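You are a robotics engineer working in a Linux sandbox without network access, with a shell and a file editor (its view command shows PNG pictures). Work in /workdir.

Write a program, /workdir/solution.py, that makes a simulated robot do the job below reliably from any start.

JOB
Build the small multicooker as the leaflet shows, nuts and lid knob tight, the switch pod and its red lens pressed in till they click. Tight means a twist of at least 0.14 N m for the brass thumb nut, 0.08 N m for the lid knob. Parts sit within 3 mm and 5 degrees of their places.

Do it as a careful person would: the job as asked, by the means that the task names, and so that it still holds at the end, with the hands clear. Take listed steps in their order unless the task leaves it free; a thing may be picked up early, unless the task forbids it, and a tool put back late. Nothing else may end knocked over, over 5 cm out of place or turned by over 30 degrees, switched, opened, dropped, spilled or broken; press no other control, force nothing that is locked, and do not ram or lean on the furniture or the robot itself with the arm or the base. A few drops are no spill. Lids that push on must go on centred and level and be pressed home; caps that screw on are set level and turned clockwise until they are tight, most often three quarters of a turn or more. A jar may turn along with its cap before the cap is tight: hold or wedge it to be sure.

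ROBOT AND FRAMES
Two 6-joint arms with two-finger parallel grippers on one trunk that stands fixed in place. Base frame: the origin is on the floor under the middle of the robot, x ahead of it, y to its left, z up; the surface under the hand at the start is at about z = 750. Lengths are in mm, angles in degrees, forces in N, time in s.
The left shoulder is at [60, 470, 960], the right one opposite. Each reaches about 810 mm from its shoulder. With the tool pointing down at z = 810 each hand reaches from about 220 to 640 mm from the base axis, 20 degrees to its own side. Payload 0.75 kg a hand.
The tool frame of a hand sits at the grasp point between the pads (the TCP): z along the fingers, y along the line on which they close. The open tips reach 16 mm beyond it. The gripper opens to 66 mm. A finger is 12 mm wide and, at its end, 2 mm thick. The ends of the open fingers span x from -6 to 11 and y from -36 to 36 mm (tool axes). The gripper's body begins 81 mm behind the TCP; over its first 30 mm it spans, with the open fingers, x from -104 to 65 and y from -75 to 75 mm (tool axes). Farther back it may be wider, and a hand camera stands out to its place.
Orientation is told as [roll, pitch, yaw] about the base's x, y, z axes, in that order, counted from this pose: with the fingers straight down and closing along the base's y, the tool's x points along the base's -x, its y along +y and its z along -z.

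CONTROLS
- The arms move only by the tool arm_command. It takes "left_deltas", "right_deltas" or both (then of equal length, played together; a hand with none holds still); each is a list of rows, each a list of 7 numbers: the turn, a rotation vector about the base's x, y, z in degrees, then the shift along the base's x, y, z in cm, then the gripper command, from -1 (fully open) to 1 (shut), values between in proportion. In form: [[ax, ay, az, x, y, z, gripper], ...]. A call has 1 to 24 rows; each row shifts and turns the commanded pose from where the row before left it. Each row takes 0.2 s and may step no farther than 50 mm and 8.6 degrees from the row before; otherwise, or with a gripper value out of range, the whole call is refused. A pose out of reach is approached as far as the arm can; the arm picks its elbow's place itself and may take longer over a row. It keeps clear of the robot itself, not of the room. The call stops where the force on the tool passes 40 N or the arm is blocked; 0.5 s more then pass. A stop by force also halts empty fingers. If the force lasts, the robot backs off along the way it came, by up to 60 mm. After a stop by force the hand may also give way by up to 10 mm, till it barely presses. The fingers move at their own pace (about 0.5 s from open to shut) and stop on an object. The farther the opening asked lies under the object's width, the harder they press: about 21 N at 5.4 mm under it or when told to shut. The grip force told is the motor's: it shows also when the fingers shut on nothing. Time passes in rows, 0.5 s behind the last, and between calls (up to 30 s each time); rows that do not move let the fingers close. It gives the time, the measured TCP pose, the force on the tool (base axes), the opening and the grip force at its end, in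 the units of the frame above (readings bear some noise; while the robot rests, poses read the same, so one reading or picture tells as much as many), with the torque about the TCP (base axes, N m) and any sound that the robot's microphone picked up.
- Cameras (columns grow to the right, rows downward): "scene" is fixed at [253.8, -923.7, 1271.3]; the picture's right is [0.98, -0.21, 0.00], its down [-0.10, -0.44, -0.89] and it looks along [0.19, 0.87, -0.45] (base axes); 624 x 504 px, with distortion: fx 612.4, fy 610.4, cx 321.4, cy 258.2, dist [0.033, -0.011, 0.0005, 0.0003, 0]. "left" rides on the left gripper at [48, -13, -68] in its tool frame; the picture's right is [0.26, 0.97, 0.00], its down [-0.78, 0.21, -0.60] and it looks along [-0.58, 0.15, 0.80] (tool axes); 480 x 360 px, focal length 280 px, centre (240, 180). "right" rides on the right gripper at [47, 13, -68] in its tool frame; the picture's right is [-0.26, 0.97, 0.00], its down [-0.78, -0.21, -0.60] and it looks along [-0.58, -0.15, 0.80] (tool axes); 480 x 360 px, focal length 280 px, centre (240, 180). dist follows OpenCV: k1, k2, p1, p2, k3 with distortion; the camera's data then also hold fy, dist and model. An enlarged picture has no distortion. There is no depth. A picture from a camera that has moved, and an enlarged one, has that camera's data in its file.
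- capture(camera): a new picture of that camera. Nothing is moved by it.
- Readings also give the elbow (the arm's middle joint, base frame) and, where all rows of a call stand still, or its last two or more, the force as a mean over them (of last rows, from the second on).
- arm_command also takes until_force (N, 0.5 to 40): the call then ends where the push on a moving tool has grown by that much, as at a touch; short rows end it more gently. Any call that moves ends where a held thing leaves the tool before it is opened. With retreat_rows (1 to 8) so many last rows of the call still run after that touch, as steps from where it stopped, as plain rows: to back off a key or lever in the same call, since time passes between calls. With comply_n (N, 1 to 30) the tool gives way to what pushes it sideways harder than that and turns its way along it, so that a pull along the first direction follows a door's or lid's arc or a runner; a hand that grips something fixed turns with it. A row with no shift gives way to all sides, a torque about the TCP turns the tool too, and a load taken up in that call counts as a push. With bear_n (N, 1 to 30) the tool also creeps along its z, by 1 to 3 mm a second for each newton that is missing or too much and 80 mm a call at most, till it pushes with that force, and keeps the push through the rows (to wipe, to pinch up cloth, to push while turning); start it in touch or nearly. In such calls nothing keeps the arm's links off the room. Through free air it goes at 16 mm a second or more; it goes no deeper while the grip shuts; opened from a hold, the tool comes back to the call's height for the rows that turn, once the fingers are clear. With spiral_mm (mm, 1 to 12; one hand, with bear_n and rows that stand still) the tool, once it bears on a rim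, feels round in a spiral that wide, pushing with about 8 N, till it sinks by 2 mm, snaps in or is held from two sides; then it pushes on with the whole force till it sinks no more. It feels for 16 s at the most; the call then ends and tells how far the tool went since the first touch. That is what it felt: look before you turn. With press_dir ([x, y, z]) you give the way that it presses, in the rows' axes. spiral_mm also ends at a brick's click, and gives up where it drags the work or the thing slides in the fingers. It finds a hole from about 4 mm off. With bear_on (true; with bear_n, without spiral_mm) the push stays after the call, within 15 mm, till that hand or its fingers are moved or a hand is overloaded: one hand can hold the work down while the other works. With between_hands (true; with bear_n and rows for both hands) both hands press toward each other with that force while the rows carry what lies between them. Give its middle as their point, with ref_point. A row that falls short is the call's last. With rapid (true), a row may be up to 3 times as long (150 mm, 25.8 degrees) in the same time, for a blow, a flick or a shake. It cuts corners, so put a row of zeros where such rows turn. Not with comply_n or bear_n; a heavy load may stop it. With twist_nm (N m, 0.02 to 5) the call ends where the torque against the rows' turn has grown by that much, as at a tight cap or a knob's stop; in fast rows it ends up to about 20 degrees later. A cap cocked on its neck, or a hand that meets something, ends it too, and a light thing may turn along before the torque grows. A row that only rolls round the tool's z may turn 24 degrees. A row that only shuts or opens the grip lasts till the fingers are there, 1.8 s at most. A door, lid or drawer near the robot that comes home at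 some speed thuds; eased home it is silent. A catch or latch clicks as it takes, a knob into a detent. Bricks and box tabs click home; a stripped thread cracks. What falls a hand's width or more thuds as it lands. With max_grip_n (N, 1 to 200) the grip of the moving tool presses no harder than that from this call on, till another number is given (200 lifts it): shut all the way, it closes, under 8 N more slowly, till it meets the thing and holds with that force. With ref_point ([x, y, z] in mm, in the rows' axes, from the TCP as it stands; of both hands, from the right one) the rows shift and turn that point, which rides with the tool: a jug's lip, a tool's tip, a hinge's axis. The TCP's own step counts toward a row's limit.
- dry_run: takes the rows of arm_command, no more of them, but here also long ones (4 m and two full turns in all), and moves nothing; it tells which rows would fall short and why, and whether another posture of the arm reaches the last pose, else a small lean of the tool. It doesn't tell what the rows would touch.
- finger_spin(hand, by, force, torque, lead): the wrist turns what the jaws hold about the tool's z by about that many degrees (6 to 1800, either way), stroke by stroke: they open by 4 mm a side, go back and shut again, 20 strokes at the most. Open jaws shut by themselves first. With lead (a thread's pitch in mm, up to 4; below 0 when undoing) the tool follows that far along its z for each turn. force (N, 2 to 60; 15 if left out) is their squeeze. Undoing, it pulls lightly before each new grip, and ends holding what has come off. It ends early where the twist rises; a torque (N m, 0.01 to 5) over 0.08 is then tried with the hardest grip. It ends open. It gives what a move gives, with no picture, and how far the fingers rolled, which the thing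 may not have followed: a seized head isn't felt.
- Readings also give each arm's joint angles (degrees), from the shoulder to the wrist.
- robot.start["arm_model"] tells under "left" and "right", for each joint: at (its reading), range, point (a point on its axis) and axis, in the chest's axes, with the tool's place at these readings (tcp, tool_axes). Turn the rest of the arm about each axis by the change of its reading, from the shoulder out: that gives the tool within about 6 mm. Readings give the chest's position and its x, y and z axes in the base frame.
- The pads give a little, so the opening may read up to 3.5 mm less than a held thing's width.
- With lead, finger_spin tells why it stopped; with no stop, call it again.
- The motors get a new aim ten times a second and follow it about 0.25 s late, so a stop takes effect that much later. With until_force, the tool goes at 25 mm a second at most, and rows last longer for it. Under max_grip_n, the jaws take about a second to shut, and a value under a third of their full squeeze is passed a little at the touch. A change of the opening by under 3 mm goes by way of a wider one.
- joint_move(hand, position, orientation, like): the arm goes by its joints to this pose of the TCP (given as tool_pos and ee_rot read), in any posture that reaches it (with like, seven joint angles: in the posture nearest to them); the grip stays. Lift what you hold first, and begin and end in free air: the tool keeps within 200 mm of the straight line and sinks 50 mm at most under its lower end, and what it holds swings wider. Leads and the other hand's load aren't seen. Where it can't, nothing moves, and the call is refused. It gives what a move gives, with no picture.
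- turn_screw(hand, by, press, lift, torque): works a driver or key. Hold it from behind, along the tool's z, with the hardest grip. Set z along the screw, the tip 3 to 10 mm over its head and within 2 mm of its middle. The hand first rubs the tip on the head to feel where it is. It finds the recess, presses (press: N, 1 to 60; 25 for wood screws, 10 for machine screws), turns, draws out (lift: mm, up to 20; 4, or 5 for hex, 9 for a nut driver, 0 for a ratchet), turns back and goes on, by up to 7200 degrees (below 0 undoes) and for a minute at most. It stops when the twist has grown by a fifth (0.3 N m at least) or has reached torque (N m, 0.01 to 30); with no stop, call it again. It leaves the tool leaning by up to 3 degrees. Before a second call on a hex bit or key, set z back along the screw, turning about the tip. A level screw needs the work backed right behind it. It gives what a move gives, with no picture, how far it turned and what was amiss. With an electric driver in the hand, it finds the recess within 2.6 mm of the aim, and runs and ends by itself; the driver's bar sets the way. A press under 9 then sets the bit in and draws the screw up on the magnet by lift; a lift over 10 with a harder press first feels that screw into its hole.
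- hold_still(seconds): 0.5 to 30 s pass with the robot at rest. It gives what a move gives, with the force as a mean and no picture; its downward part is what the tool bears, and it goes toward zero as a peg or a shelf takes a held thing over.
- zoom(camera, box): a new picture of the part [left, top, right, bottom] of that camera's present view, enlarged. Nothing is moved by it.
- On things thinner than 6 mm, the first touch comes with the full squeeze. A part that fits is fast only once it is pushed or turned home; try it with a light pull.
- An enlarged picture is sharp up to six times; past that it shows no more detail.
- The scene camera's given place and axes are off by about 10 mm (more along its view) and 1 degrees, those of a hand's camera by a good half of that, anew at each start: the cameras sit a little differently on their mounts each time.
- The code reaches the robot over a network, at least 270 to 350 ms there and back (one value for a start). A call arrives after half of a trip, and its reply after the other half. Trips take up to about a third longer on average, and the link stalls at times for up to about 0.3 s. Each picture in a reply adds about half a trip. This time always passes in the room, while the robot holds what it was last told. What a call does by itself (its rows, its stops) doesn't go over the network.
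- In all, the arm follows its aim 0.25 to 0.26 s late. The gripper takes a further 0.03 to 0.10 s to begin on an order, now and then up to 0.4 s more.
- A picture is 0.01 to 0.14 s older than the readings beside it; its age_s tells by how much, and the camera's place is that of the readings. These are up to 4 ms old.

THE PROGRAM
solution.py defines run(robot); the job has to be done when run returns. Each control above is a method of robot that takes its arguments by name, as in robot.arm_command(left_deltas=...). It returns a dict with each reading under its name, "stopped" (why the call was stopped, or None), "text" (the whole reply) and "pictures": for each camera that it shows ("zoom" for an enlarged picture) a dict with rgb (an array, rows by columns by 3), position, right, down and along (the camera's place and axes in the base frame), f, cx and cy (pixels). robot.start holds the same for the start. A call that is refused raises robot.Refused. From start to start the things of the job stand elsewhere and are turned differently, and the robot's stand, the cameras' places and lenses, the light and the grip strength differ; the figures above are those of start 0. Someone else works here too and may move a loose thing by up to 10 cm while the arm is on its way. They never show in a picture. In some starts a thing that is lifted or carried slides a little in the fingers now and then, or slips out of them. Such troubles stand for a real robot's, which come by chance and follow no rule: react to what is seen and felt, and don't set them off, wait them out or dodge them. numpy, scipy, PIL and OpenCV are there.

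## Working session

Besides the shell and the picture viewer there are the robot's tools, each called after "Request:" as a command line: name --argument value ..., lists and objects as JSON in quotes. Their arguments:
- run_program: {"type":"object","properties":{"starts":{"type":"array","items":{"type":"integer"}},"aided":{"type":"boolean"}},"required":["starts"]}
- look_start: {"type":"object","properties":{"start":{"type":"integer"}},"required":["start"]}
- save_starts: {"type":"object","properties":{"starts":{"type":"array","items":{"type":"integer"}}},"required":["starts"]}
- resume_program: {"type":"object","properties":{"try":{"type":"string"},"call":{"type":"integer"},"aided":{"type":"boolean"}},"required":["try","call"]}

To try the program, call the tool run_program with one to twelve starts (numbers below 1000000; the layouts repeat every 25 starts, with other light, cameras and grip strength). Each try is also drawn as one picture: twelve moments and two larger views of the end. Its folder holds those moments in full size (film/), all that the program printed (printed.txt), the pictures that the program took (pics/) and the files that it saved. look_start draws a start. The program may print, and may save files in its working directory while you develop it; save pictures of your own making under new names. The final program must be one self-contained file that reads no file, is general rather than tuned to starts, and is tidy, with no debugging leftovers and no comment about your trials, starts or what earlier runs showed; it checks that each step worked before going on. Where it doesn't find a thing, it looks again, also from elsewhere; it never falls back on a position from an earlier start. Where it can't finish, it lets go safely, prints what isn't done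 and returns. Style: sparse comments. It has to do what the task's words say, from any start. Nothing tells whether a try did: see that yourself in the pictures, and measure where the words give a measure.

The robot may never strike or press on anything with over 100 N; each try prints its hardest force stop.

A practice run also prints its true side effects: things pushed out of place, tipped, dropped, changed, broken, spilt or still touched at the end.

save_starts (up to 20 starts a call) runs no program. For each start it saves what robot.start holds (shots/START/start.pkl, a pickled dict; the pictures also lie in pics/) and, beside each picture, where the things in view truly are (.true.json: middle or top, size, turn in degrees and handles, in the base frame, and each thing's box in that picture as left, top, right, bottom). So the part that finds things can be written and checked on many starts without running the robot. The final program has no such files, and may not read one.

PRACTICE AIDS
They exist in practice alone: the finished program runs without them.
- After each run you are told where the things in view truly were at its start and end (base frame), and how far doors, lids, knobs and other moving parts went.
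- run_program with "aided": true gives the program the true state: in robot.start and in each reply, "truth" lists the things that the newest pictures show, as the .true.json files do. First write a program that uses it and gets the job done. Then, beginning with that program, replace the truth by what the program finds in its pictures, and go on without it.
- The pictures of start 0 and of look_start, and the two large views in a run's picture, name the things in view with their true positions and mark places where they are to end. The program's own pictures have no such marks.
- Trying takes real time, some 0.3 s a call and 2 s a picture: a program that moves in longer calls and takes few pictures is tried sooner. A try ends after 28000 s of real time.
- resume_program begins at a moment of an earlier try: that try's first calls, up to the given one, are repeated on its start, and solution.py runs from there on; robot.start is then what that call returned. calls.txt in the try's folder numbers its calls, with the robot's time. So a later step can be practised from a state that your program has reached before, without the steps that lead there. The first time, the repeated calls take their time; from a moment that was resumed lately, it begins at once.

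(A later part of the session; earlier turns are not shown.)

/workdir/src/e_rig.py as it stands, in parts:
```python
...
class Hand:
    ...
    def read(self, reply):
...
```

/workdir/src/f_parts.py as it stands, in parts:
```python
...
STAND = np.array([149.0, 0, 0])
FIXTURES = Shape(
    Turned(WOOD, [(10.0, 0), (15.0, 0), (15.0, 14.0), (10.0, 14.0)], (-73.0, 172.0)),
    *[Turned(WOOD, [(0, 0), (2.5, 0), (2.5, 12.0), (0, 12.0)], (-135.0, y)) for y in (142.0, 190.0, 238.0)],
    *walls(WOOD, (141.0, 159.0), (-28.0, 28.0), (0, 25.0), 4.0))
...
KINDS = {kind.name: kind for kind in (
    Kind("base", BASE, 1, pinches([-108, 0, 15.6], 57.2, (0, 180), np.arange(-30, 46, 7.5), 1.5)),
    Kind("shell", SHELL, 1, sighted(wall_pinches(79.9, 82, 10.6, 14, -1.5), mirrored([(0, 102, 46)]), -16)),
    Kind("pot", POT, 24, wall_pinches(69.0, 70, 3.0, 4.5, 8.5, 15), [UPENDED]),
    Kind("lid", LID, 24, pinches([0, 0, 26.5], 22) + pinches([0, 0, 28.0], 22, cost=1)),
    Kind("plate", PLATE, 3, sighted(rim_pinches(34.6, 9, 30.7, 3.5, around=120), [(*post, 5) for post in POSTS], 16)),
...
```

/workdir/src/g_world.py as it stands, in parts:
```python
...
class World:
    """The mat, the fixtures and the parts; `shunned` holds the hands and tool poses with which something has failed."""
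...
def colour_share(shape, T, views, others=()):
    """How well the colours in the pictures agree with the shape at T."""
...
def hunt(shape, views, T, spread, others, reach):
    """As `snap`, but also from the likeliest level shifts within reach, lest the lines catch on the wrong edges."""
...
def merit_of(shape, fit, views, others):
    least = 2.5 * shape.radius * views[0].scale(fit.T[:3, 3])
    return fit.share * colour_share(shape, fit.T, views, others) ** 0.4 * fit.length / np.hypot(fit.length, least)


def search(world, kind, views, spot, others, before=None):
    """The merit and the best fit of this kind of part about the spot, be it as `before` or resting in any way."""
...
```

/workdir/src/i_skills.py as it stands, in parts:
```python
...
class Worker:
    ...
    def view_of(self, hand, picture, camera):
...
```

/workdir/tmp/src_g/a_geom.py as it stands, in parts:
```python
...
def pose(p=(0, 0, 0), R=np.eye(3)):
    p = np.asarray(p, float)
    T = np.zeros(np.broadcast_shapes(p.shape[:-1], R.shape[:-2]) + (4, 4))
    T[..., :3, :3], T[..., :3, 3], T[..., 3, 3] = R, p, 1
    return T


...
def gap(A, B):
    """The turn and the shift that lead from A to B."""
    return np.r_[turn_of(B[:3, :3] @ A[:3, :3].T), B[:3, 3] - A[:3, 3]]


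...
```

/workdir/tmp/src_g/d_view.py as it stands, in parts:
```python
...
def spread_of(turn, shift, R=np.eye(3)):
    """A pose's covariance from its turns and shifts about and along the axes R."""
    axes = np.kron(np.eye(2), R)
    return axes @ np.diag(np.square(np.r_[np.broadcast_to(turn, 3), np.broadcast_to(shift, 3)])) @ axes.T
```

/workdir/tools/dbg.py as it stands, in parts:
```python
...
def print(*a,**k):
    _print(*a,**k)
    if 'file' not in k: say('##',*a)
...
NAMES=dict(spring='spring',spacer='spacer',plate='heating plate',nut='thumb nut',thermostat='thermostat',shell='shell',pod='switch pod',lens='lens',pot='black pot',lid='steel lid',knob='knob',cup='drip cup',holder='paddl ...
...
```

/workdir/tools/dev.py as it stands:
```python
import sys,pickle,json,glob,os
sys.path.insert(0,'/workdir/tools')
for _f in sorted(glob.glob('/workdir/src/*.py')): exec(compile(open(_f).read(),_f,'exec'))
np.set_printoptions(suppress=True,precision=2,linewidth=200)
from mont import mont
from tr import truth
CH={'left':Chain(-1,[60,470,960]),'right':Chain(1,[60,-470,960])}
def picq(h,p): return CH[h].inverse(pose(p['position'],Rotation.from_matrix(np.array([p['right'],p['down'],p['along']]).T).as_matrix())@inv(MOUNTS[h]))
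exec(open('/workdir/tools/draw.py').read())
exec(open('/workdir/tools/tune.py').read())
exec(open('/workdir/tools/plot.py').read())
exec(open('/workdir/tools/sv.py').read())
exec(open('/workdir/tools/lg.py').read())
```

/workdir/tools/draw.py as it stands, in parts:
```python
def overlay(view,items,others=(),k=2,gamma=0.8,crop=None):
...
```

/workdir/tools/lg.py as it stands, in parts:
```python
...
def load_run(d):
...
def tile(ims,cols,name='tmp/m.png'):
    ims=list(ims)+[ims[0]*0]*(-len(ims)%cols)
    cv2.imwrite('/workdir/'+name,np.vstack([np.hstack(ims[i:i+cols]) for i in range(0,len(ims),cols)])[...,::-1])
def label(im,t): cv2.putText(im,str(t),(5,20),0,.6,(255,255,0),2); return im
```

Request:
run_program --starts '[7,32,57,1]' --aided true

```text
start 7: the program ran to its end; ended at 1115 s after 463 calls; force stops 1, the hardest at 44 N; side effects: none; picture: runs/046_start7/film.png
truly, at the start (base frame, mm): ceramic spacer middle [250.0, 291.0, 757.0], turned -32.0 degrees; ceramic spacer middle [614.0, 57.0, 769.0], turned 59.0 degrees; ceramic spacer middle [651.0, 37.0, 757.0], turned -139.0 degrees; coil spring middle [626.0, -58.0, 770.0], turned -92.0 degrees; heating plate middle [370.0, 265.0, 769.0], turned 140.0 degrees; round thermostat middle [387.0, 64.0, 774.0], turned 83.0 degrees; cooker shell middle [587.0, 226.0, 806.0], turned 97.0 degrees; small black pot middle [551.0, -259.0, 800.0], turned 87.0 degrees; steel lid middle [375.0, -523.0, 781.0], turned 137.0 degrees; drip cup middle [637.0, -533.0, 768.0], turned -177.0 degrees; paddle holder middle [524.0, -400.0, 785.0], turned -32.0 degrees; rice paddle middle [593.0, -71.0, 829.0], turned -90.0 degrees; brass thumb nut middle [446.0, -281.0, 771.0],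 turned -99.0 degrees; brass thumb nut middle [653.0, -316.0, 759.0], turned -94.0 degrees; brass thumb nut middle [250.0, -244.0, 760.0], turned -88.0 degrees; switch pod middle [615.0, -415.0, 785.0], turned -77.0 degrees
truly, at the end (base frame, mm): ceramic spacer middle [250.0, 291.0, 757.0], turned -32.0 degrees; ceramic spacer middle [612.0, 55.0, 769.0], turned 59.0 degrees; ceramic spacer middle [651.0, 37.0, 757.0], turned -139.0 degrees; coil spring middle [398.0, -99.0, 790.0], turned 2.0 degrees; heating plate middle [370.0, 265.0, 769.0], turned 140.0 degrees; round thermostat middle [386.0, 64.0, 774.0], turned 82.0 degrees; cooker shell middle [587.0, 224.0, 806.0], turned 96.0 degrees; small black pot middle [547.0, -260.0, 800.0], turned 87.0 degrees; steel lid middle [370.0, -523.0, 781.0], turned 137.0 degrees; drip cup middle [353.0, -291.0, 780.0], turned -150.0 degrees; paddle holder middle [519.0, -401.0, 785.0], turned -33.0 degrees; rice paddle middle [567.0, -53.0, 777.0], turned -175.0 degrees; brass thumb nut middle [442.0, -281.0, 771.0], turned -99.0 degrees; brass thumb nut middle [653.0, -316.0, 759.0], turned -94.0 degrees; brass thumb nut middle [250.0, -244.0, 760.0], turned -88.0 degrees; switch pod middle [609.0, -416.0, 785.0], turned -77.0 degrees
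Setback: stopped in row 13 (right hand): the force on the tool passed its limit at 44 N (the readings are from after the stop); the commanded pose is now the measured one
Setback: the spring cannot be found
Setback: the spring cannot be found
Setback: the spring has slid in the fingers
Setback: the spring does not go in
done 1 calls 463 t=1114 cpu=235 wall=2053

start 32: the program ran to its end; ended at 387 s after 165 calls; force stops 0; side effects: none; picture: runs/046_start32/film.png
truly, at the start (base frame, mm): ceramic spacer middle [250.0, 291.0, 757.0], turned -32.0 degrees; ceramic spacer middle [614.0, 57.0, 769.0], turned 59.0 degrees; ceramic spacer middle [651.0, 37.0, 757.0], turned -139.0 degrees; coil spring middle [626.0, -58.0, 770.0], turned -92.0 degrees; heating plate middle [370.0, 265.0, 769.0], turned 140.0 degrees; round thermostat middle [387.0, 64.0, 774.0], turned 83.0 degrees; cooker shell middle [587.0, 226.0, 806.0], turned 96.0 degrees; small black pot middle [551.0, -259.0, 800.0], turned 87.0 degrees; steel lid middle [375.0, -523.0, 781.0], turned 137.0 degrees; drip cup middle [637.0, -533.0, 768.0], turned -177.0 degrees; paddle holder middle [524.0, -400.0, 785.0], turned -32.0 degrees; rice paddle middle [593.0, -71.0, 829.0], turned -90.0 degrees; brass thumb nut middle [446.0, -281.0, 771.0], turned -99.0 degrees; brass thumb nut middle [653.0, -316.0, 759.0], turned -94.0 degrees; brass thumb nut middle [250.0, -244.0, 760.0], turned -88.0 degrees; switch pod middle [615.0, -415.0, 785.0], turned -77.0 degrees
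truly, at the end (base frame, mm): ceramic spacer middle [250.0, 291.0, 757.0], turned -32.0 degrees; ceramic spacer middle [614.0, 57.0, 769.0], turned 59.0 degrees; ceramic spacer middle [651.0, 37.0, 757.0], turned -139.0 degrees; coil spring middle [401.0, -89.0, 790.0], turned -93.0 degrees; heating plate middle [370.0, 265.0, 769.0], turned 140.0 degrees; round thermostat middle [387.0, 64.0, 774.0], turned 83.0 degrees; cooker shell middle [587.0, 226.0, 806.0], turned 96.0 degrees; small black pot middle [551.0, -259.0, 800.0], turned 87.0 degrees; steel lid middle [375.0, -523.0, 781.0], turned 137.0 degrees; drip cup middle [637.0, -533.0, 768.0], turned -177.0 degrees; paddle holder middle [524.0, -400.0, 785.0], turned -32.0 degrees; rice paddle middle [464.0, -427.0, 766.0], turned -150.0 degrees; brass thumb nut middle [446.0, -281.0, 771.0], turned -99.0 degrees; brass thumb nut middle [653.0, -316.0, 759.0], turned -94.0 degrees; brass thumb nut middle [250.0, -244.0, 760.0], turned -88.0 degrees; switch pod middle [614.0, -415.0, 785.0], turned -77.0 degrees
done 1 calls 165 t=385 cpu=94 wall=741

start 57: the program ran to its end; ended at 363 s after 156 calls; force stops 0; side effects: none; picture: runs/046_start57/film.png
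truly, at the start (base frame, mm): ceramic spacer middle [614.0, 57.0, 769.0], turned 59.0 degrees; ceramic spacer middle [651.0, 37.0, 757.0], turned -139.0 degrees; coil spring middle [626.0, -58.0, 770.0], turned -92.0 degrees; heating plate middle [370.0, 265.0, 769.0], turned 140.0 degrees; round thermostat middle [387.0, 64.0, 774.0], turned 83.0 degrees; cooker shell middle [587.0, 226.0, 806.0], turned 97.0 degrees; small black pot middle [551.0, -259.0, 800.0], turned 87.0 degrees; steel lid middle [375.0, -523.0, 781.0], turned 137.0 degrees; drip cup middle [637.0, -533.0, 768.0], turned -177.0 degrees; paddle holder middle [524.0, -400.0, 785.0], turned -32.0 degrees; rice paddle middle [593.0, -71.0, 829.0], turned -90.0 degrees; brass thumb nut middle [446.0, -281.0, 771.0], turned -99.0 degrees; brass thumb nut middle [653.0, -316.0, 759.0], turned -94.0 degrees; brass thumb nut middle [250.0, -244.0, 760.0], turned -88.0 degrees; switch pod middle [615.0, -415.0, 785.0], turned -77.0 degrees; pilot lens middle [411.0, -261.0, 772.0], turned -68.0 degrees
truly, at the end (base frame, mm): ceramic spacer middle [614.0, 57.0, 769.0], turned 59.0 degrees; ceramic spacer middle [651.0, 37.0, 757.0], turned -139.0 degrees; coil spring middle [397.0, -104.0, 790.0], turned -92.0 degrees; heating plate middle [370.0, 265.0, 769.0], turned 140.0 degrees; round thermostat middle [387.0, 64.0, 774.0], turned 83.0 degrees; cooker shell middle [587.0, 226.0, 806.0], turned 97.0 degrees; small black pot middle [551.0, -259.0, 800.0], turned 87.0 degrees; steel lid middle [375.0, -523.0, 781.0], turned 137.0 degrees; drip cup middle [637.0, -533.0, 768.0], turned -177.0 degrees; paddle holder middle [524.0, -400.0, 785.0], turned -32.0 degrees; rice paddle middle [465.0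, -429.0, 766.0], turned -150.0 degrees; brass thumb nut middle [446.0, -281.0, 771.0], turned -99.0 degrees; brass thumb nut middle [653.0, -316.0, 759.0], turned -94.0 degrees; brass thumb nut middle [250.0, -244.0, 760.0], turned -88.0 degrees; switch pod middle [615.0, -415.0, 785.0], turned -77.0 degrees; pilot lens middle [411.0, -261.0, 772.0], turned -68.0 degrees
done 1 calls 156 t=361 cpu=89 wall=698

start 1: the program ran to its end; ended at 152 s after 71 calls; force stops 0; side effects: none; picture: runs/046_start1/film.png
truly, at the start (base frame, mm): ceramic spacer middle [293.0, -115.0, 757.0], turned 77.0 degrees; ceramic spacer middle [298.0, 87.0, 757.0], turned -76.0 degrees; ceramic spacer middle [418.0, 103.0, 769.0], turned -144.0 degrees; coil spring middle [299.0, 162.0, 761.0], turned 85.0 degrees; heating plate middle [457.0, 385.0, 769.0], turned -115.0 degrees; round thermostat middle [496.0, 135.0, 774.0], turned 164.0 degrees; cooker shell middle [649.0, 217.0, 806.0], turned 94.0 degrees; small black pot middle [590.0, -225.0, 800.0], turned -90.0 degrees; steel lid middle [410.0, -397.0, 782.0], turned 14.0 degrees; drip cup middle [719.0, -365.0, 768.0], turned -57.0 degrees; paddle holder middle [652.0, -449.0, 785.0], turned -15.0 degrees; rice paddle middle [643.0, -21.0, 829.0], turned -90.0 degrees; brass thumb nut middle [344.0, 104.0, 771.0], turned -52.0 degrees; brass thumb nut middle [327.0, 18.0, 771.0], turned 28.0 degrees; brass thumb nut middle [545.0, -403.0, 771.0], turned -168.0 degrees; switch pod middle [698.0, -121.0, 773.0], turned 89.0 degrees
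truly, at the end (base frame, mm): ceramic spacer middle [293.0, -115.0, 757.0], turned 77.0 degrees; ceramic spacer middle [298.0, 87.0, 757.0], turned -76.0 degrees; ceramic spacer middle [418.0, 103.0, 769.0], turned -144.0 degrees; coil spring middle [430.0, -110.0, 790.0], turned 149.0 degrees; heating plate middle [457.0, 385.0, 769.0], turned -115.0 degrees; round thermostat middle [496.0, 135.0, 774.0], turned 164.0 degrees; cooker shell middle [649.0, 217.0, 806.0], turned 94.0 degrees; small black pot middle [590.0, -225.0, 800.0], turned -90.0 degrees; steel lid middle [410.0, -397.0, 782.0], turned 14.0 degrees; drip cup middle [719.0, -365.0, 768.0], turned -57.0 degrees; paddle holder middle [652.0, -449.0, 785.0], turned -15.0 degrees; rice paddle middle [643.0, -21.0, 829.0], turned -90.0 degrees; brass thumb nut middle [344.0, 104.0, 771.0], turned -52.0 degrees; brass thumb nut middle [327.0, 18.0, 771.0], turned 28.0 degrees; brass thumb nut middle [545.0, -403.0, 771.0], turned -168.0 degrees; switch pod middle [698.0, -121.0, 773.0], turned 89.0 degrees
done 1 calls 71 t=151 cpu=36 wall=309
```

```bash
cd /workdir; cut -c1-170 runs/046_start7/trace.txt | grep -v "detect spring" | head -90; echo; cut -c1-170 runs/046_start32/trace.txt | sed -n 1,70p
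```

```text
  24   detect paddle 0.44 [589. -70. 761.]
  24   detect thermostat 0.30 [244. 229. 778.]
  25 travel right [ 380. -112.  976.] err [ 0.3  0.1  0.2 -1.   1.7  0.2]
  27 travel right [ 399. -551.  967.] err [ 0.1 -0.2 -0.5  0.6 -0.7 -1.9]
  29 travel right [370. -76. 976.] err [ 0.   0.2  0.5 -1.4  1.7 -0. ]
  31 travel right [ 381. -161.  976.] err [-0.   0.5 -0.2  2.  -1.9 -1.2]
  33 travel right [ 363. -487.  967.] err [ 0.2 -0.2  0.4 -1.3  1.   0.3]
  35 travel right [ 242. -358.  872.] err [ 0.1 -0.2 -0.1  0.5  0.2 -0.3]
  37 found [('base', 442, -71, 785, 1), ('shell', 584, 227, 806, 0), ('pot', 548, -260, 800, 0), ('lid', 372, -524, 781, 10), ('plate', 375, 273, 768, 1), ('paddle', 590,
  37 ===== spring t=94 cpu=34 wall=184
  37 ===== base t=94 cpu=34 wall=184
  37 PICK base right [442. -71. 785.] tilt 1 -> seat tilt 1
  38 travel right [336. -71. 851.] err [ 0.1  0.3  0.2 -0.5  0.3  0.8]
  39 confirm base True [-0.1  0.5 -0.1  0.  -0.1  0.3] tilt 0 drift [-0.1 -0.   0.   0.  -0.8  0.2]
  40   settle [-0.3 -0.7  0.4] 1
  41   settle [-0.8 -0.4 -0.4] 1
  42 picked True open 56.8 of 57.2
  43   touch [ 0.2 -0.3 -0.2  4.5 -0.5  0.5] F [5.7, 5.6, -3.0]
  45   touch [ 0.1  0.2 -0.  -0.3  1.  -0.1] F [-0.8, 0.0, -3.9]
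  47 confirm base True [-0.1 -0.1  0.5  0.3 -0.  -0.1] tilt 0 drift [-0.  -0.1  0.   0.3 -1.  -0.1]
  47 site [ 396.8 -102.   762. ] 0.3 origin [442.  -71.3 762. ]
  47 PICK spring right [ 220. -388.  760.] tilt 41 -> [ 550. -491.  762.] tilt 52
  48 travel right [ 263. -388.  817.] err [ 0.2 -0.5  0.2  1.8  0.   0.2]
  50   search 0.03 share 0.23
  51 travel right [ 244. -346.  976.] err [ 0.   0.1 -0.2  0.1  0.1  0.1]
  53 travel right [ 221. -242.  976.] err [-0.1  0.2 -0.1  0.1 -0.2 -4.3]
  55 travel right [ 194. -321.  964.] err [ 0.3 -0.5  0.1  0.2  0.6  1.5]
  58 travel left [288. 189. 966.] err [ 0.2  0.5 -0.  -0.7 -0.5  0.1]
  61 travel right [ 500. -526.  964.] err [-0.2 -0.1 -0.2  0.2 -0.4  1.2]
  63 travel right [ 515. -164.  965.] err [ 0.2  0.   0.6 -1.4  2.6  2.6]
  65 travel right [594. -72. 881.] err [ 0.3 -0.2 -0.2  0.6 -1.6  1. ]
  67 found [('spring', 623, -59, 770, 1)]
  67 confirm spring False [-71.5 -71.4 -68.4 411.  328.6   1.1] tilt 1 drift [ 0.  -0.   0.   0.2  0.6 -0.2]
  67 picked False open 66.4 of 23.6
  67 PICK paddle right [590. -72. 829.] tilt 51 -> [548. 112. 771.] tilt 38
  68 travel right [546. -65. 893.] err [ 0.3 -0.2  0.4 -3.7  5.4 -0. ]
  69   detect paddle 0.08 [ 588. -162.  769.]
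  70 travel right [505. -85. 979.] err [-0.  -0.   0.1  2.3 -2.  -0.3]
  71   detect paddle 0.18 [577. -72. 766.]
  74 travel left [482.  84. 939.] err [-0.2 -0.  -0.1 -0.7 -2.7  1. ]
  75   detect paddle 0.15 [712. -15. 749.]
  77 travel right [ 380. -212.  976.] err [-0.1  0.3  0.3 -0.5 -0.1 -1.1]
  78   detect paddle 0.15 [ 429. -178.  762.]
  79 travel right [ 525. -139.  949.] err [-0.1  0.1  0.2  1.6 -2.3  0.4]
  80   detect paddle 0.20 [718.  24. 749.]
  81 travel right [ 345. -127.  976.] err [-0.1  0.2  0.3 -1.3  0.4 -1.8]
  82   detect paddle 0.20 [ 356. -170.  762.]
  83 travel right [ 275. -526.  964.] err [ 0.  -0.1 -0.1  0.5  1.4  0.4]
  84   detect paddle 0.17 [ 314. -553.  750.]
  86 travel left [288. 314. 966.] err [ 0.4  0.3 -0.  -0.7  1.1 -3.2]
  87   detect paddle 0.16 [204. 304. 752.]
  89 travel right [ 330. -161.  976.] err [ 0.1 -0.  -0.3 -1.1 -0.9  0.5]
  90   detect paddle 0.14 [ 351. -166.  761.]
  92 travel left [526. 347. 966.] err [ 0.2 -0.1 -0.4  0.9 -1.6 -0.6]
  93   detect paddle 0.12 [630. 218. 758.]
  95 travel right [ 380. -137.  976.] err [ 0.1 -0.1  0.1 -1.5  0.7 -0.6]
  96   detect paddle 0.15 [ 321. -137.  761.]
  97 travel right [ 544. -396.  976.] err [-0.  -0.2 -0.8  1.8 -1.9  0.1]
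  98   detect paddle 0.41 [ 697. -298.  751.]
  98 found [('paddle', 701, -307, 817, 8)]
  98 confirm paddle False [   2.9    7.1  -59.8  108.3 -228.5  -10.6] tilt 8 drift [0. 0. 0. 0. 0. 0.]
  98 picked False open 65.8 of 18.0
  98 PICK paddle right [ 701. -307.  817.] tilt 67 -> [ 426. -373.  771.] tilt 26
  99 travel right [ 668. -273.  909.] err [ 0.4  0.1  0.1 -0.   2.8  1.1]
 100   detect paddle 0.00 None
 101 travel right [ 568. -275.  953.] err [-0.2  0.1  0.6 -0.1 -1.  -2.1]
 102 found [('paddle', 704, -290, 817, 3)]
 102 confirm paddle False [  2.6  -6.5 153.9   5.8   3.9  -0.5] tilt 3 drift [0. 0. 0. 0. 0. 0.]
 102 picked False open 66.2 of 18.0
 102 PICK paddle right [ 704. -290.  817.] tilt 72 -> [ 426. -373.  771.] tilt 26
 103 travel right [ 678. -336.  905.] err [-0.6 -0.5 -0.1  0.8 -2.3 -0.4]
 104   detect paddle 0.00 None
 105 travel right [ 589. -364.  953.] err [ 0.2 -0.2 -0.2 -0.4 -0.4  0.1]
 106   detect paddle 0.29 [ 623. -327.  773.]
 107 travel right [ 495. -277.  976.] err [ 0.3 -0.2  0.4  0.1  2.1  0.2]
 108   detect paddle 0.36 [ 707. -287.  752.]
 108 found [('paddle', 719, -292, 817, 12)]
 108 confirm paddle False [ 7.2  9.6 -0.2  4.1  6.7  1.3] tilt 12 drift [ 0.2 -0.4 -0.1  1.2  1.1  0.3]
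 108 picked False open 65.6 of 18.0
 108 PICK spring right [623. -59. 770.] tilt 38 -> [ 550. -491.  762.] tilt 38
 109 STOPPED arm_command stopped in row 13 (right hand): the force on the tool passed its limit at 44 N (the readings are from after the stop); the commanded pose is now 
 109 ## Setback: stopped in row 13 (right hand): the force on the tool passed its limit at 44 N (the readings are from after the stop); the commanded pose is now the meas
 109 ===== spring t=344 cpu=130 wall=635
 109 PICK spring right [623. -59. 770.] tilt 38 -> [ 550. -471.  762.] tilt 38
 110 travel right [594. -67. 837.] err [ 0.1 -0.1 -0.5  3.9 -5.4 11.3]
 112   search 0.08 share 0.09
 114 travel right [ 595. -127.  886.] err [-0.1 -0.2  0.1 -2.5 -1.6 -3.7]
 119 travel left [484. 139. 940.] err [ 0.2  0.  -0.3 -1.3 -1.3  1. ]
 123 travel right [594. -73. 881.] err [-0.3  0.   0.5 -2.2  2.4  0.5]
 125 found [('spring', 622, -60, 771, 1)]

  24   detect paddle 0.42 [586. -72. 761.]
  24   detect thermostat 0.29 [245. 290. 778.]
  24   detect spacer 0.19 [380.  60. 770.]
  25 travel right [ 392. -126.  970.] err [ 0.3  0.5  0.3  1.  -2.6 -1.7]
  26   detect spacer 0.00 None
  27 travel right [ 324. -522.  958.] err [-0.3 -0.3 -0.2 -1.  -0.3  1.8]
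  28   detect spacer 0.30 [ 283. -519.  763.]
  29 travel right [ 265. -503.  869.] err [-0.1 -0.5 -0.2  0.2  0.5  0.4]
  31   detect spacer 0.14 [ 293. -511.  758.]
  32 travel right [367. -76. 970.] err [-0.4  0.   0.5 -6.7  2.7 -4.9]
  33   detect spacer 0.00 None
  34 travel right [ 377. -160.  970.] err [ 0.  -0.3 -0.9  3.4 -0.8  1.6]
  35   detect spacer 0.00 None
  36 travel right [ 427. -135.  970.] err [-0.1 -0.1 -0.1  2.5  0.   0.4]
  37   detect spacer 0.00 None
  38 travel right [ 371. -497.  962.] err [ 0.   0.  -0.4  2.  -1.8  2.4]
  39   detect spacer 0.20 [ 455. -510.  770.]
  41 travel left [282. 312. 982.] err [ 0.6  0.2 -0.2 -0.4  1.2 -1.2]
  42   detect spacer 0.00 None
  44 travel right [ 342. -126.  970.] err [-0.5  0.3  0.3  0.   0.4 -5.4]
  45   detect spacer 0.00 None
  47 travel left [549. 184. 942.] err [ 0.  -0.2 -0.3 -4.2 -3.7  3.7]
  48   detect spacer 0.11 [609. -79. 773.]
  50 travel right [ 177. -310.  958.] err [-0.1 -0.3 -0.1  4.  -1.7 -2.9]
  51   detect spacer 0.21 [ 233. -335.  758.]
  52 travel right [ 324. -472.  970.] err [-0.1  0.6  0.1 -3.5 -1.1 -1.4]
  53   detect spacer 0.14 [ 302. -541.  758.]
  55 travel left [198. 151. 970.] err [ 0.4 -0.1  0.1  3.3 -1.  -0.1]
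  56   detect spacer 0.21 [219.  88. 758.]
  58 travel right [ 437. -111.  959.] err [-0.1  0.3  0.4 -4.9  0.  -1.5]
  59   detect spacer 0.00 None
  60 travel right [ 244. -298.  863.] err [ 0.2 -0.5 -0.1  1.5  0.5  1.4]
  62   detect spacer 0.03 [ 242. -343.  758.]
  63 travel right [ 431. -501.  876.] err [-0.3  0.   0.   0.7 -2.9 -3.3]
  65   detect spacer 0.16 [ 449. -511.  758.]
  67 travel left [367.  77. 888.] err [-0.1 -0.  -0.3 -4.3  1.1 -1. ]
  69   detect spacer 0.00 None
  70 travel left [250. 353. 973.] err [-0.2 -0.7  0.2  4.3 -0.1  1.8]
  71   detect spacer 0.26 [214. 405. 758.]
  73 travel right [ 444. -290.  970.] err [-0.1  0.2 -0.1  0.3 -0.4 -1. ]
  74   detect spacer 0.00 None
  76 travel left [357. 287. 982.] err [ 0.1  0.1 -0.2 -0.  -2.3 -0.9]
  77   detect spacer 0.00 None
  78 travel left [554. 129. 985.] err [-0.5 -0.   0.5  1.5  2.6  1.9]
  79   detect spacer 0.17 [621. 150. 770.]
  80 travel left [595. 147. 887.] err [-0.6  0.1  0.1 -1.3  0.  -1. ]
  82   detect spacer 0.17 [621. 150. 770.]
  85 travel right [ 274. -547.  958.] err [-0.  -0.4  0.2  0.3 -0.8  2.1]
  86   detect spacer 0.33 [ 425. -552.  758.]
  87 travel right [ 408. -538.  864.] err [ 0.   0.4  0.2  2.7 -2.8 -2.5]
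  89   detect spacer 0.38 [ 423. -556.  758.]
  89 found [('base', 441, -71, 785, 0), ('shell', 583, 227, 805, 0), ('pot', 547, -260, 800, 1), ('lid', 372, -524, 784, 2), ('plate', 374, 274, 768, 1), ('paddle', 587, 
  89 ===== spring t=222 cpu=48 wall=383
  89 ===== base t=222 cpu=48 wall=383
  89 PICK base right [441. -71. 785.] tilt 0 -> seat tilt 0
  90 travel right [336. -71. 851.] err [-0.1  0.3 -0.  -4.1  1.1  2.6]
  91 confirm base True [-0.   0.2 -0.1  0.2 -0.   0.1] tilt 0 drift [-0.1 -0.1  0.   0.  -1.   0.3]
  92   settle [-0.8  1.5 -0.9] 1
  93   settle [-0.2  1.3 -0.1] 1
  94 picked True open 57.0 of 57.2
  95   touch [ 0.3 -0.6 -0.5  6.5 -2.8  0.5] F [5.9, 4.7, -2.4]
  97   touch [ 0.6 -0.2  0.   1.   2.2  1.5] F [-0.9, 0.2, -2.8]
  99 confirm base True [-0.2 -0.1  0.6 -0.1 -0.2 -0.2] tilt 0 drift [-0.1 -0.1  0.1 -0.  -1.   0.2]
  99 site [398.2 -89.8 762. ] 0.1 origin [441.7 -71.1 762. ]
  99 PICK paddle right [587. -72. 828.] tilt 40 -> [ 426. -373.  771.] tilt 49
 100 travel right [554. -69. 904.] err [ 0.4 -0.  -0.5  2.9 -4.1  3.4]
 101 confirm paddle False [ 0.1 -2.3  0.6  7.  -1.8  1.3] tilt 1 drift [0. 0. 0. 0. 0. 0.]
 101 picked False open 27.1 of 18.0
 101 PICK paddle right [591. -74. 829.] tilt 42 -> [ 426. -373.  771.] tilt 49
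 102 travel right [556. -71. 904.] err [ 0.1  0.3  0.2 -1.8  0.3 -2.8]
```

```bash
cd /workdir && cat tools/show.py; python tools/show.py 046_start7 69 69r 71 72 75 98
```

```text
# show.py RUN call call ... : pictures with the model as believed at the next picture (suffix r = raw)
exec(open('/workdir/tools/dev.py').read())
L,S=load_run(sys.argv[1]); ks=sorted(L); ims=[]
for a in sys.argv[2:]:
    k=max(j for j in ks if j<=int(a.rstrip("rb"))); e=L[k]; nx=[L[j] for j in ks if j>k and L[j]['things'] and norm(gap(L[j]['camera'],e['camera']))>1e-3]
    it=[] if a.endswith('r') else items_of(e,None if a.endswith('b') else nx[0] if nx else dict(things=[t for t,_ in S['things']],held=None))
    ims.append(label(overlay(view_of(e),it,k=1),a))
tile(ims,min(3,len(ims)))
```

View /workdir/tmp/m.png

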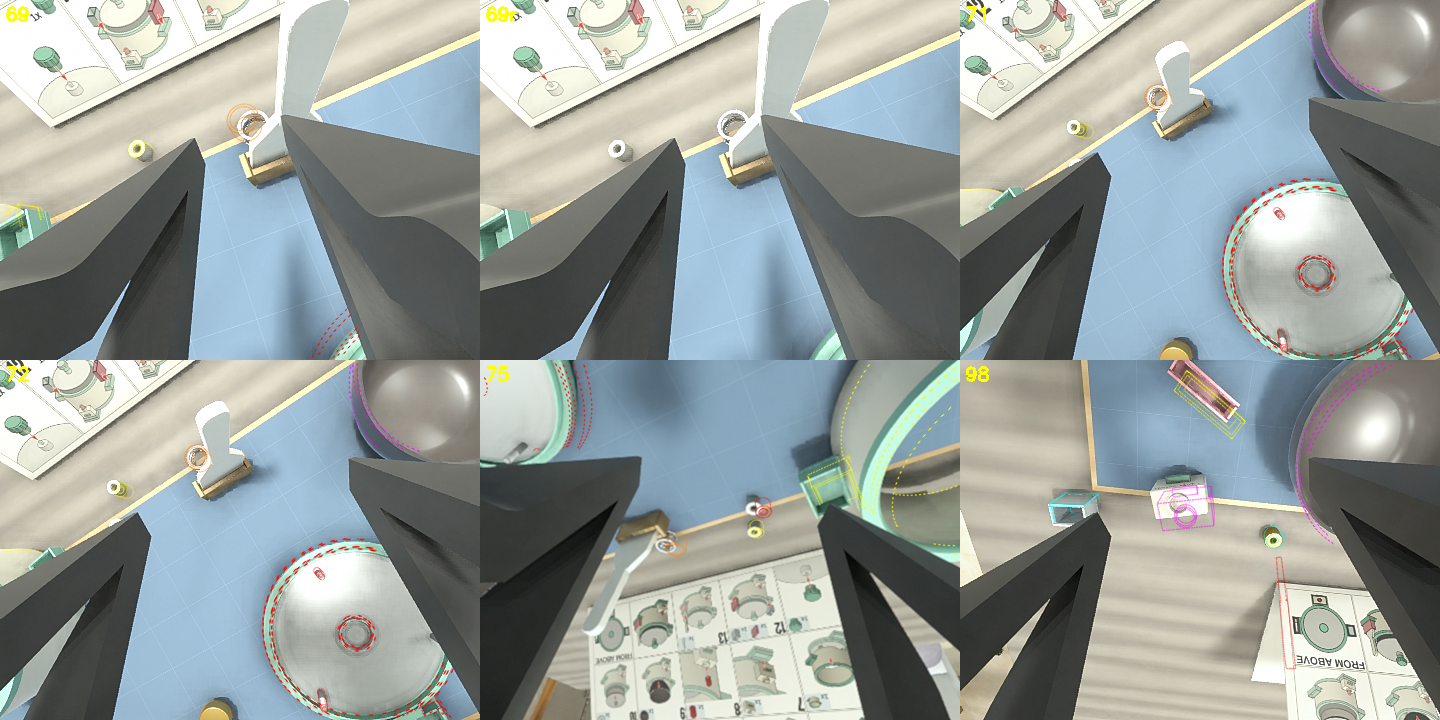

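```bash
cd /workdir && cat > tmp/t_pd.py <<'EOF'
exec(open('/workdir/tools/dev.py').read())
np.set_printoptions(precision=1)
L,S=load_run('046_start7'); ks=sorted(L); print(ks[:60])
k=KINDS['paddle']; i=NAMES.index('paddle'); T0=L[67]['things'][i]; print(T0)
ims=[]
for c in (66,69,71,72,75,80):
    c=max(j for j in ks if j<=c); e=L[c]; v=view_of(e); others=[(FIXTURES,pose(S['origin']))]+[(KINDS[n].shape,T) for j,(n,T) in enumerate(zip(NAMES,e['things'])) if T is not None and j!=i]
    W=World(S['origin'])
    for t,T in zip(W.things,e['things']): t.T=T
    f=hunt(k.shape,[v],T0,spread_of([2,2,3],[4,4,1.5]),others,10)
    m,g=search(W,k,[v],W.origin+STAND,others)
    print(c,'hunt %.2f len %d'%(f.share,f.length),gap(T0,f.T),'colour %.2f merit %.2f'%(colour_share(k.shape,f.T,[v],others),merit_of(k.shape,f,[v],others)),'| search %.2f'%m,g and (round(g.share,2),gap(T0,g.T)))
    ims.append(label(overlay(v,[(k.shape,T0),(k.shape,f.T)],k=1),c))
tile(ims,3)
EOF
python tmp/t_pd.py; sed -n 95,201p src/b_calib.py
```

```text
[2, 3, 5, 6, 8, 9, 11, 12, 15, 16, 18, 19, 22, 23, 26, 28, 30, 32, 34, 36, 37, 39, 47, 49, 50, 52, 54, 56, 59, 62, 64, 66, 67, 69, 71, 75, 78, 80, 82, 84, 87, 90, 93, 96, 98, 100, 102, 104, 106, 108, 111, 112, 115, 116, 120, 124, 125, 128, 129, 131]
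[[  0.2  -1.    0.  588.5]
 [  1.    0.2  -0.  -69.5]
 [  0.    0.    1.  761.4]
 [  0.    0.    0.    1. ]]
66 hunt 0.62 len 365 [-0.8 -3.2  8.1  4.2 -0.8  2.6] colour 0.64 merit 0.43 | search 0.28 (np.float64(0.58), array([ 0.7, -0.7, 11.6,  8.6, -3.9,  0.1]))
69 hunt 0.31 len 327 [ 3.  -3.4  2.4  8.   0.1 -1.3] colour 0.55 merit 0.20 | search 0.07 (np.float64(0.34), array([-59.7,  77. ,  77.4,   1.4, -82.5,   3.4]))
71 hunt 0.27 len 228 [ 0.5 -0.5  6.3 -3.4  1.7 -1. ] colour 0.47 merit 0.16 | search 0.17 (np.float64(0.26), array([-1.7, -0.9, 16.6, -3.2, -4.5,  0.6]))
71 hunt 0.27 len 228 [ 0.5 -0.5  6.3 -3.4  1.7 -1. ] colour 0.47 merit 0.16 | search 0.17 (np.float64(0.26), array([-1.7, -0.9, 16.6, -3.2, -4.5,  0.6]))
75 hunt 0.31 len 242 [ 3.2 -0.8  0.8  1.1 -4.7  1.8] colour 0.62 merit 0.22 | search 0.47 (np.float64(0.6), array([  4.7,  -3.9,  10.3,  -2. , -11.7,   3.1]))
80 hunt 0.26 len 288 [ 2.2 -0.1  2.1 -3.7 -5.1 -0.4] colour 0.57 merit 0.18 | search 0.05 (np.float64(0.27), array([ 78.4,  55.8, -65.6,   9.9,  96.6,   5.4]))


class Calibration:
    """Learns, from the grid, how far the joints and cameras of both arms truly lie from their readings.

    Each arm has six joint offsets, four sags under load and five mount errors; the last two
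    values tell where the grid's lines lie.
    """
    PRIOR = np.diag(np.square([0.7, 0.6, 0.6, 2.5, 2.5, 3, 0.1, 0.2, 0.5, 0.5, 0.6, 0.6, 5, 5, 5] * 2 + [40, 40]))
    SLOP = np.diag(np.square([0.17, 0.17, 0.12, 0.6, 0.6, 0.6]))

    def __init__(self, chains):
        self.chains = chains
        self.x, self.P = np.zeros(32), self.PRIOR

    @staticmethod
    def span(hand):
        return slice(0, 15) if hand == "left" else slice(15, 30)

    def joint_errors(self, hand, q):
        x = self.x[self.span(hand)]
        return x[:6] + np.r_[0, x[6:10], 0] * self.chains[hand].jacobian(q, np.zeros(3))[1]

    def mount(self, hand):
        x = self.x[self.span(hand)]
        return nudged(MOUNTS[hand], np.r_[x[10:12], 0, x[12:]])

    def tool(self, hand, q):
        return self.chains[hand].forward(q + self.joint_errors(hand, q))

    def camera(self, hand, q):
        """The camera's pose at the readings q, and how it depends on the values learnt."""
        tool = self.tool(hand, q)
        camera = tool @ self.mount(hand)
        J, load = self.chains[hand].jacobian(q + self.joint_errors(hand, q), camera[:3, 3])
        H = np.zeros((6, 32))
        H[:, self.span(hand)] = np.c_[J, (J * load)[:, 1:5], np.kron(np.eye(2), tool[:3, :3])[:, [0, 1, 3, 4, 5]]]
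        H[3, 30] = H[4, 31] = -1
        return camera, H

    def measure(self, hand, q, picture, slop):
        """The pose that the grid gives the camera, up to whole squares, and its covariance."""
        camera, H = self.camera(hand, q)
        at, along = grid_marks(picture["rgb"].astype(np.float32))
        rays, line_rays = (np.c_[(uv - [picture["cx"], picture["cy"]]) / picture["f"], np.ones(len(uv))]
                           for uv in (at, at + along))
        fit = fit_grid(rays, line_rays, picture["f"], camera, H @ self.P @ H.T + slop, self.x[30:])
        if fit is None:
            return None
        return (shifted(nudged(camera, fit[0]), np.r_[-self.x[30:], 0]),
                np.linalg.inv(fit[1] + np.diag([0.04] * 3 + [1e-3] * 3)))

    def options(self, hand, q, measured, noise):
        """For each way to count the squares: its cost, the camera's pose and what it would teach."""
        camera, H = self.camera(hand, q)
        step = gap(camera, shifted(measured, np.r_[self.x[30:], 0]))
        step[3:5] = wrap(step[3:5], GRID)
        gate = np.linalg.inv(H @ self.P @ H.T + noise)
        gain = self.P @ H.T @ gate
        steps = [step + np.r_[0, 0, 0, i, j, 0] * GRID for i in (-1, 0, 1) for j in (-1, 0, 1)]
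        return sorted(((s @ gate @ s, s, self.x + gain @ s, self.P - gain @ H @ self.P) for s in steps),
                      key=lambda option: option[0])

    def begin(self, shots):
        """Calibrates from the first pictures (hand, readings, picture), trying how their squares may count."""
        self.x, self.P = np.zeros(32), self.PRIOR
        seen = [(hand, q) + fit for hand, q, picture in shots for fit in [self.measure(hand, q, picture, self.SLOP)] if fit]
        beam = [(0.0, self.x, self.P, [])]
        for hand, q, measured, noise in sorted(seen, key=lambda s: np.trace(s[3])):
            grown = [(cost + 40, x, P, used) for cost, x, P, used in beam]
            for cost, self.x, self.P, used in beam:
                grown += [(cost + c, x, P, used + [(hand, q, measured, noise)])
                          for c, _, x, P in self.options(hand, q, measured, noise + 3 * self.SLOP)[:4]]
            beam = sorted(grown, key=lambda b: b[0])[:30]
        _, self.x, _, used = beam[0]
        for _ in range(3):
            info = np.linalg.inv(self.PRIOR)
            pull = -info @ self.x
            for hand, q, measured, noise in used:
                H, weight = self.camera(hand, q)[1], np.linalg.inv(noise + self.SLOP)
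                info += H.T @ weight @ H
                pull += H.T @ weight @ self.options(hand, q, measured, noise + self.SLOP)[0][1]
            self.P = np.linalg.inv(info)
            self.x = self.x + self.P @ pull
        self.P = self.P - self.P[:, 30:] @ np.linalg.solve(self.P[30:, 30:], self.P[30:])
        return {hand: sum(u[0] == hand for u in used) for hand in self.chains}

    def pin(self, hand, shift):
        """Takes in that the hand's camera sits this far from where it was believed to."""
        H = np.eye(32)[self.span(hand)][12:]
        gain = self.P @ H.T @ np.linalg.inv(H @ self.P @ H.T + 0.04 * np.eye(3))
        self.x, self.P = self.x + gain @ shift, self.P - gain @ H @ self.P

    def locate(self, hand, q, picture, learn):
        """The true pose of the camera that took the picture, or None where too little grid shows."""
        slop = self.SLOP * (1 if learn else 6)
        fit = self.measure(hand, q, picture, slop)
        if fit is None:
            return None
        camera, H = self.camera(hand, q)
        spread = H @ self.P @ H.T + slop
        cost, step, x, P = self.options(hand, q, fit[0], fit[1] + slop)[0]
        if cost > 80:
            return None
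        if learn and cost < 30:
            self.x, self.P = x, P
        return nudged(camera, spread @ np.linalg.solve(spread + fit[1], step))
```

View /workdir/tmp/m.png

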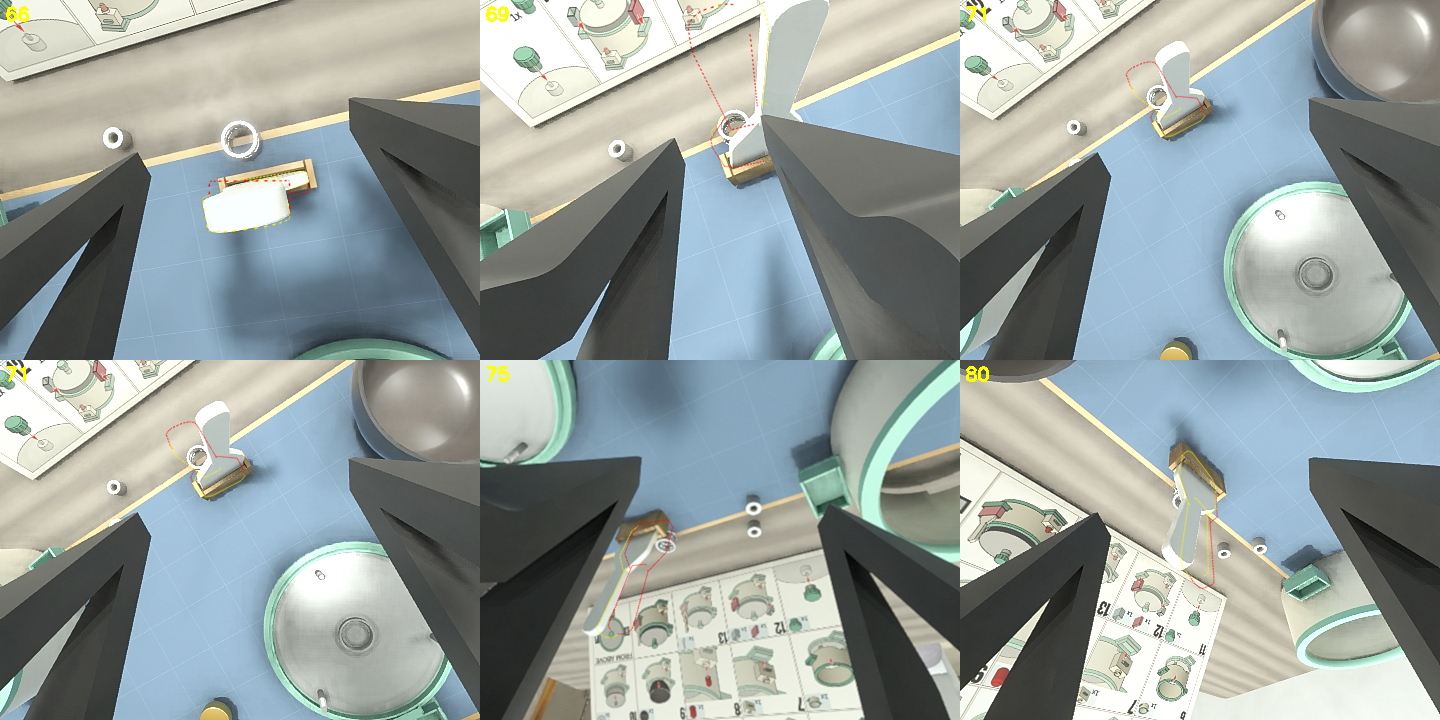

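```bash
cd /workdir && grep found runs/046_start32/trace.txt runs/046_start57/trace.txt runs/046_start1/trace.txt | cut -c1-900; sed -n 1,40p runs/046_start57/trace.txt | cut -c1-150; python tools/show.py 046_start32 48r 79r 81r 82r 88 89
```

```text
runs/046_start32/trace.txt:  89 found [('base', 441, -71, 785, 0), ('shell', 583, 227, 805, 0), ('pot', 547, -260, 800, 1), ('lid', 372, -524, 784, 2), ('plate', 374, 274, 768, 1), ('paddle', 587, -72, 828, 1), ('holder', 520, -401, 785, 1), ('pod', 615, -415, 785, 2), ('cup', 634, -534, 767, 1), ('knob', 248, -314, 763, 0), ('thermostat', 384, 63, 774, 0), ('nut', 442, -282, 771, 0), ('nut', 649, -317, 759, 0), ('nut', 246, -245, 760, 91), ('lens', 407, -262, 773, 0), ('spring', 622, -59, 770, 0), ('spacer', 610, 56, 769, 0), ('spacer', 647, 36, 757, 0), ('spacer', 427, -562, 758, 90)]
runs/046_start57/trace.txt:  71 found [('base', 442, -71, 785, 0), ('shell', 583, 227, 806, 0), ('pot', 547, -260, 799, 0), ('lid', 372, -524, 783, 1), ('plate', 374, 274, 769, 1), ('paddle', 590, -72, 831, 1), ('holder', 520, -401, 785, 0), ('pod', 615, -415, 785, 2), ('cup', 634, -535, 766, 1), ('knob', 248, -314, 763, 0), ('thermostat', 383, 63, 774, 0), ('nut', 442, -282, 771, 0), ('nut', 649, -317, 759, 0), ('nut', 246, -245, 759, 90), ('lens', 407, -262, 773, 0), ('spring', 433, 264, 773, 90), ('spacer', 610, 56, 769, 0), ('spacer', 647, 36, 757, 0), ('spacer', 220, -331, 758, 91)]
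runs/046_start57/trace.txt:  96 found [('spring', 622, -59, 770, 0)]
runs/046_start1/trace.txt:  24 found [('base', 497, -21, 785, 0), ('shell', 651, 218, 806, 0), ('pot', 592, -226, 800, 0), ('lid', 412, -398, 783, 0), ('plate', 447, 390, 768, 0), ('paddle', 641, -21, 829, 1), ('holder', 654, -450, 785, 0), ('pod', 697, -121, 772, 0), ('cup', 720, -365, 768, 90), ('knob', 436, -238, 774, 1), ('thermostat', 498, 134, 774, 0), ('nut', 547, -404, 771, 0), ('nut', 330, 17, 771, 10), ('nut', 346, 103, 771, 0), ('lens', 290, -330, 761, 0), ('spring', 301, 162, 762, 90), ('spacer', 420, 102, 769, 0), ('spacer', 300, 86, 757, 0), ('spacer', 295, -116, 757, 0)]
  24   detect thermostat 0.21 [243. 289. 766.]
  24   detect spring 0.21 [384.  64. 774.]
  24   detect spacer 0.27 [631. -52. 758.]
  25 travel right [ 377. -113.  966.] err [-0.4 -0.  -0.3  0.1  0.4 -0.6]
  26   detect spring 0.00 None
  26   detect spacer 0.00 None
  27 travel right [ 366. -499.  959.] err [-0.1  0.1 -0.4 -1.  -1.7  5.3]
  28   detect spring 0.16 [ 285. -504.  774.]
  28   detect spacer 0.24 [ 455. -510.  770.]
  29 travel right [352. -63. 966.] err [ 0.   0.1  0.6 -0.7  1.5 -2. ]
  30   detect spring 0.00 None
  30   detect spacer 0.00 None
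  31 travel right [ 368. -143.  966.] err [-0.1 -0.  -0.2 -0.4  0.5 -0.9]
  32   detect spring 0.00 None
  32   detect spacer 0.00 None
  33 travel right [ 334. -506.  954.] err [-0.1 -0.2 -0.2 -0.7 -2.   0.8]
  34   detect spring 0.14 [ 285. -511.  773.]
  34   detect spacer 0.24 [ 455. -510.  770.]
  35 travel right [ 498. -130.  938.] err [-0.1  0.   0.8 -3.7  5.6 -0.2]
  36   detect spring 0.12 [607. -77. 774.]
  36   detect spacer 0.00 None
  37 travel right [ 418. -118.  966.] err [-0.1 -0.  -0.5  3.2 -2.4 -0.1]
  38   detect spring 0.00 None
  38   detect spacer 0.00 None
  40 travel left [285. 314. 963.] err [ 0.5  0.3  0.   0.2 -0.1 -2.7]
  41   detect spring 0.00 None
  41   detect spacer 0.00 None
  43 travel right [ 316. -495.  966.] err [-0.1  0.2  0.3  0.7  1.9 -0.5]
  44   detect spring 0.21 [ 281. -522.  764.]
  44   detect spacer 0.24 [ 455. -510.  770.]
  45 travel right [ 343. -129.  966.] err [ 0.4 -0.2  0.  -2.1  2.3  2.6]
  46   detect spring 0.00 None
  46   detect spacer 0.00 None
  47 travel right [ 225. -230.  959.] err [ 0.3 -0.5 -0.5  0.2 -0.5  3.2]
  48   detect spring 0.13 [227. -70. 761.]
  48   detect spacer 0.35 [ 220. -320.  758.]
  49 travel right [ 236. -296.  861.] err [-0.3  0.1 -0.1  1.2 -1.8 -1.8]
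  51   detect spring 0.21 [ 211. -323.  762.]
  51   detect spacer 0.37 [ 213. -331.  758.]
  54 travel left [588. 154. 956.] err [-0.5 -0.  -0.2 -1.8 -2.4  1.1]
```

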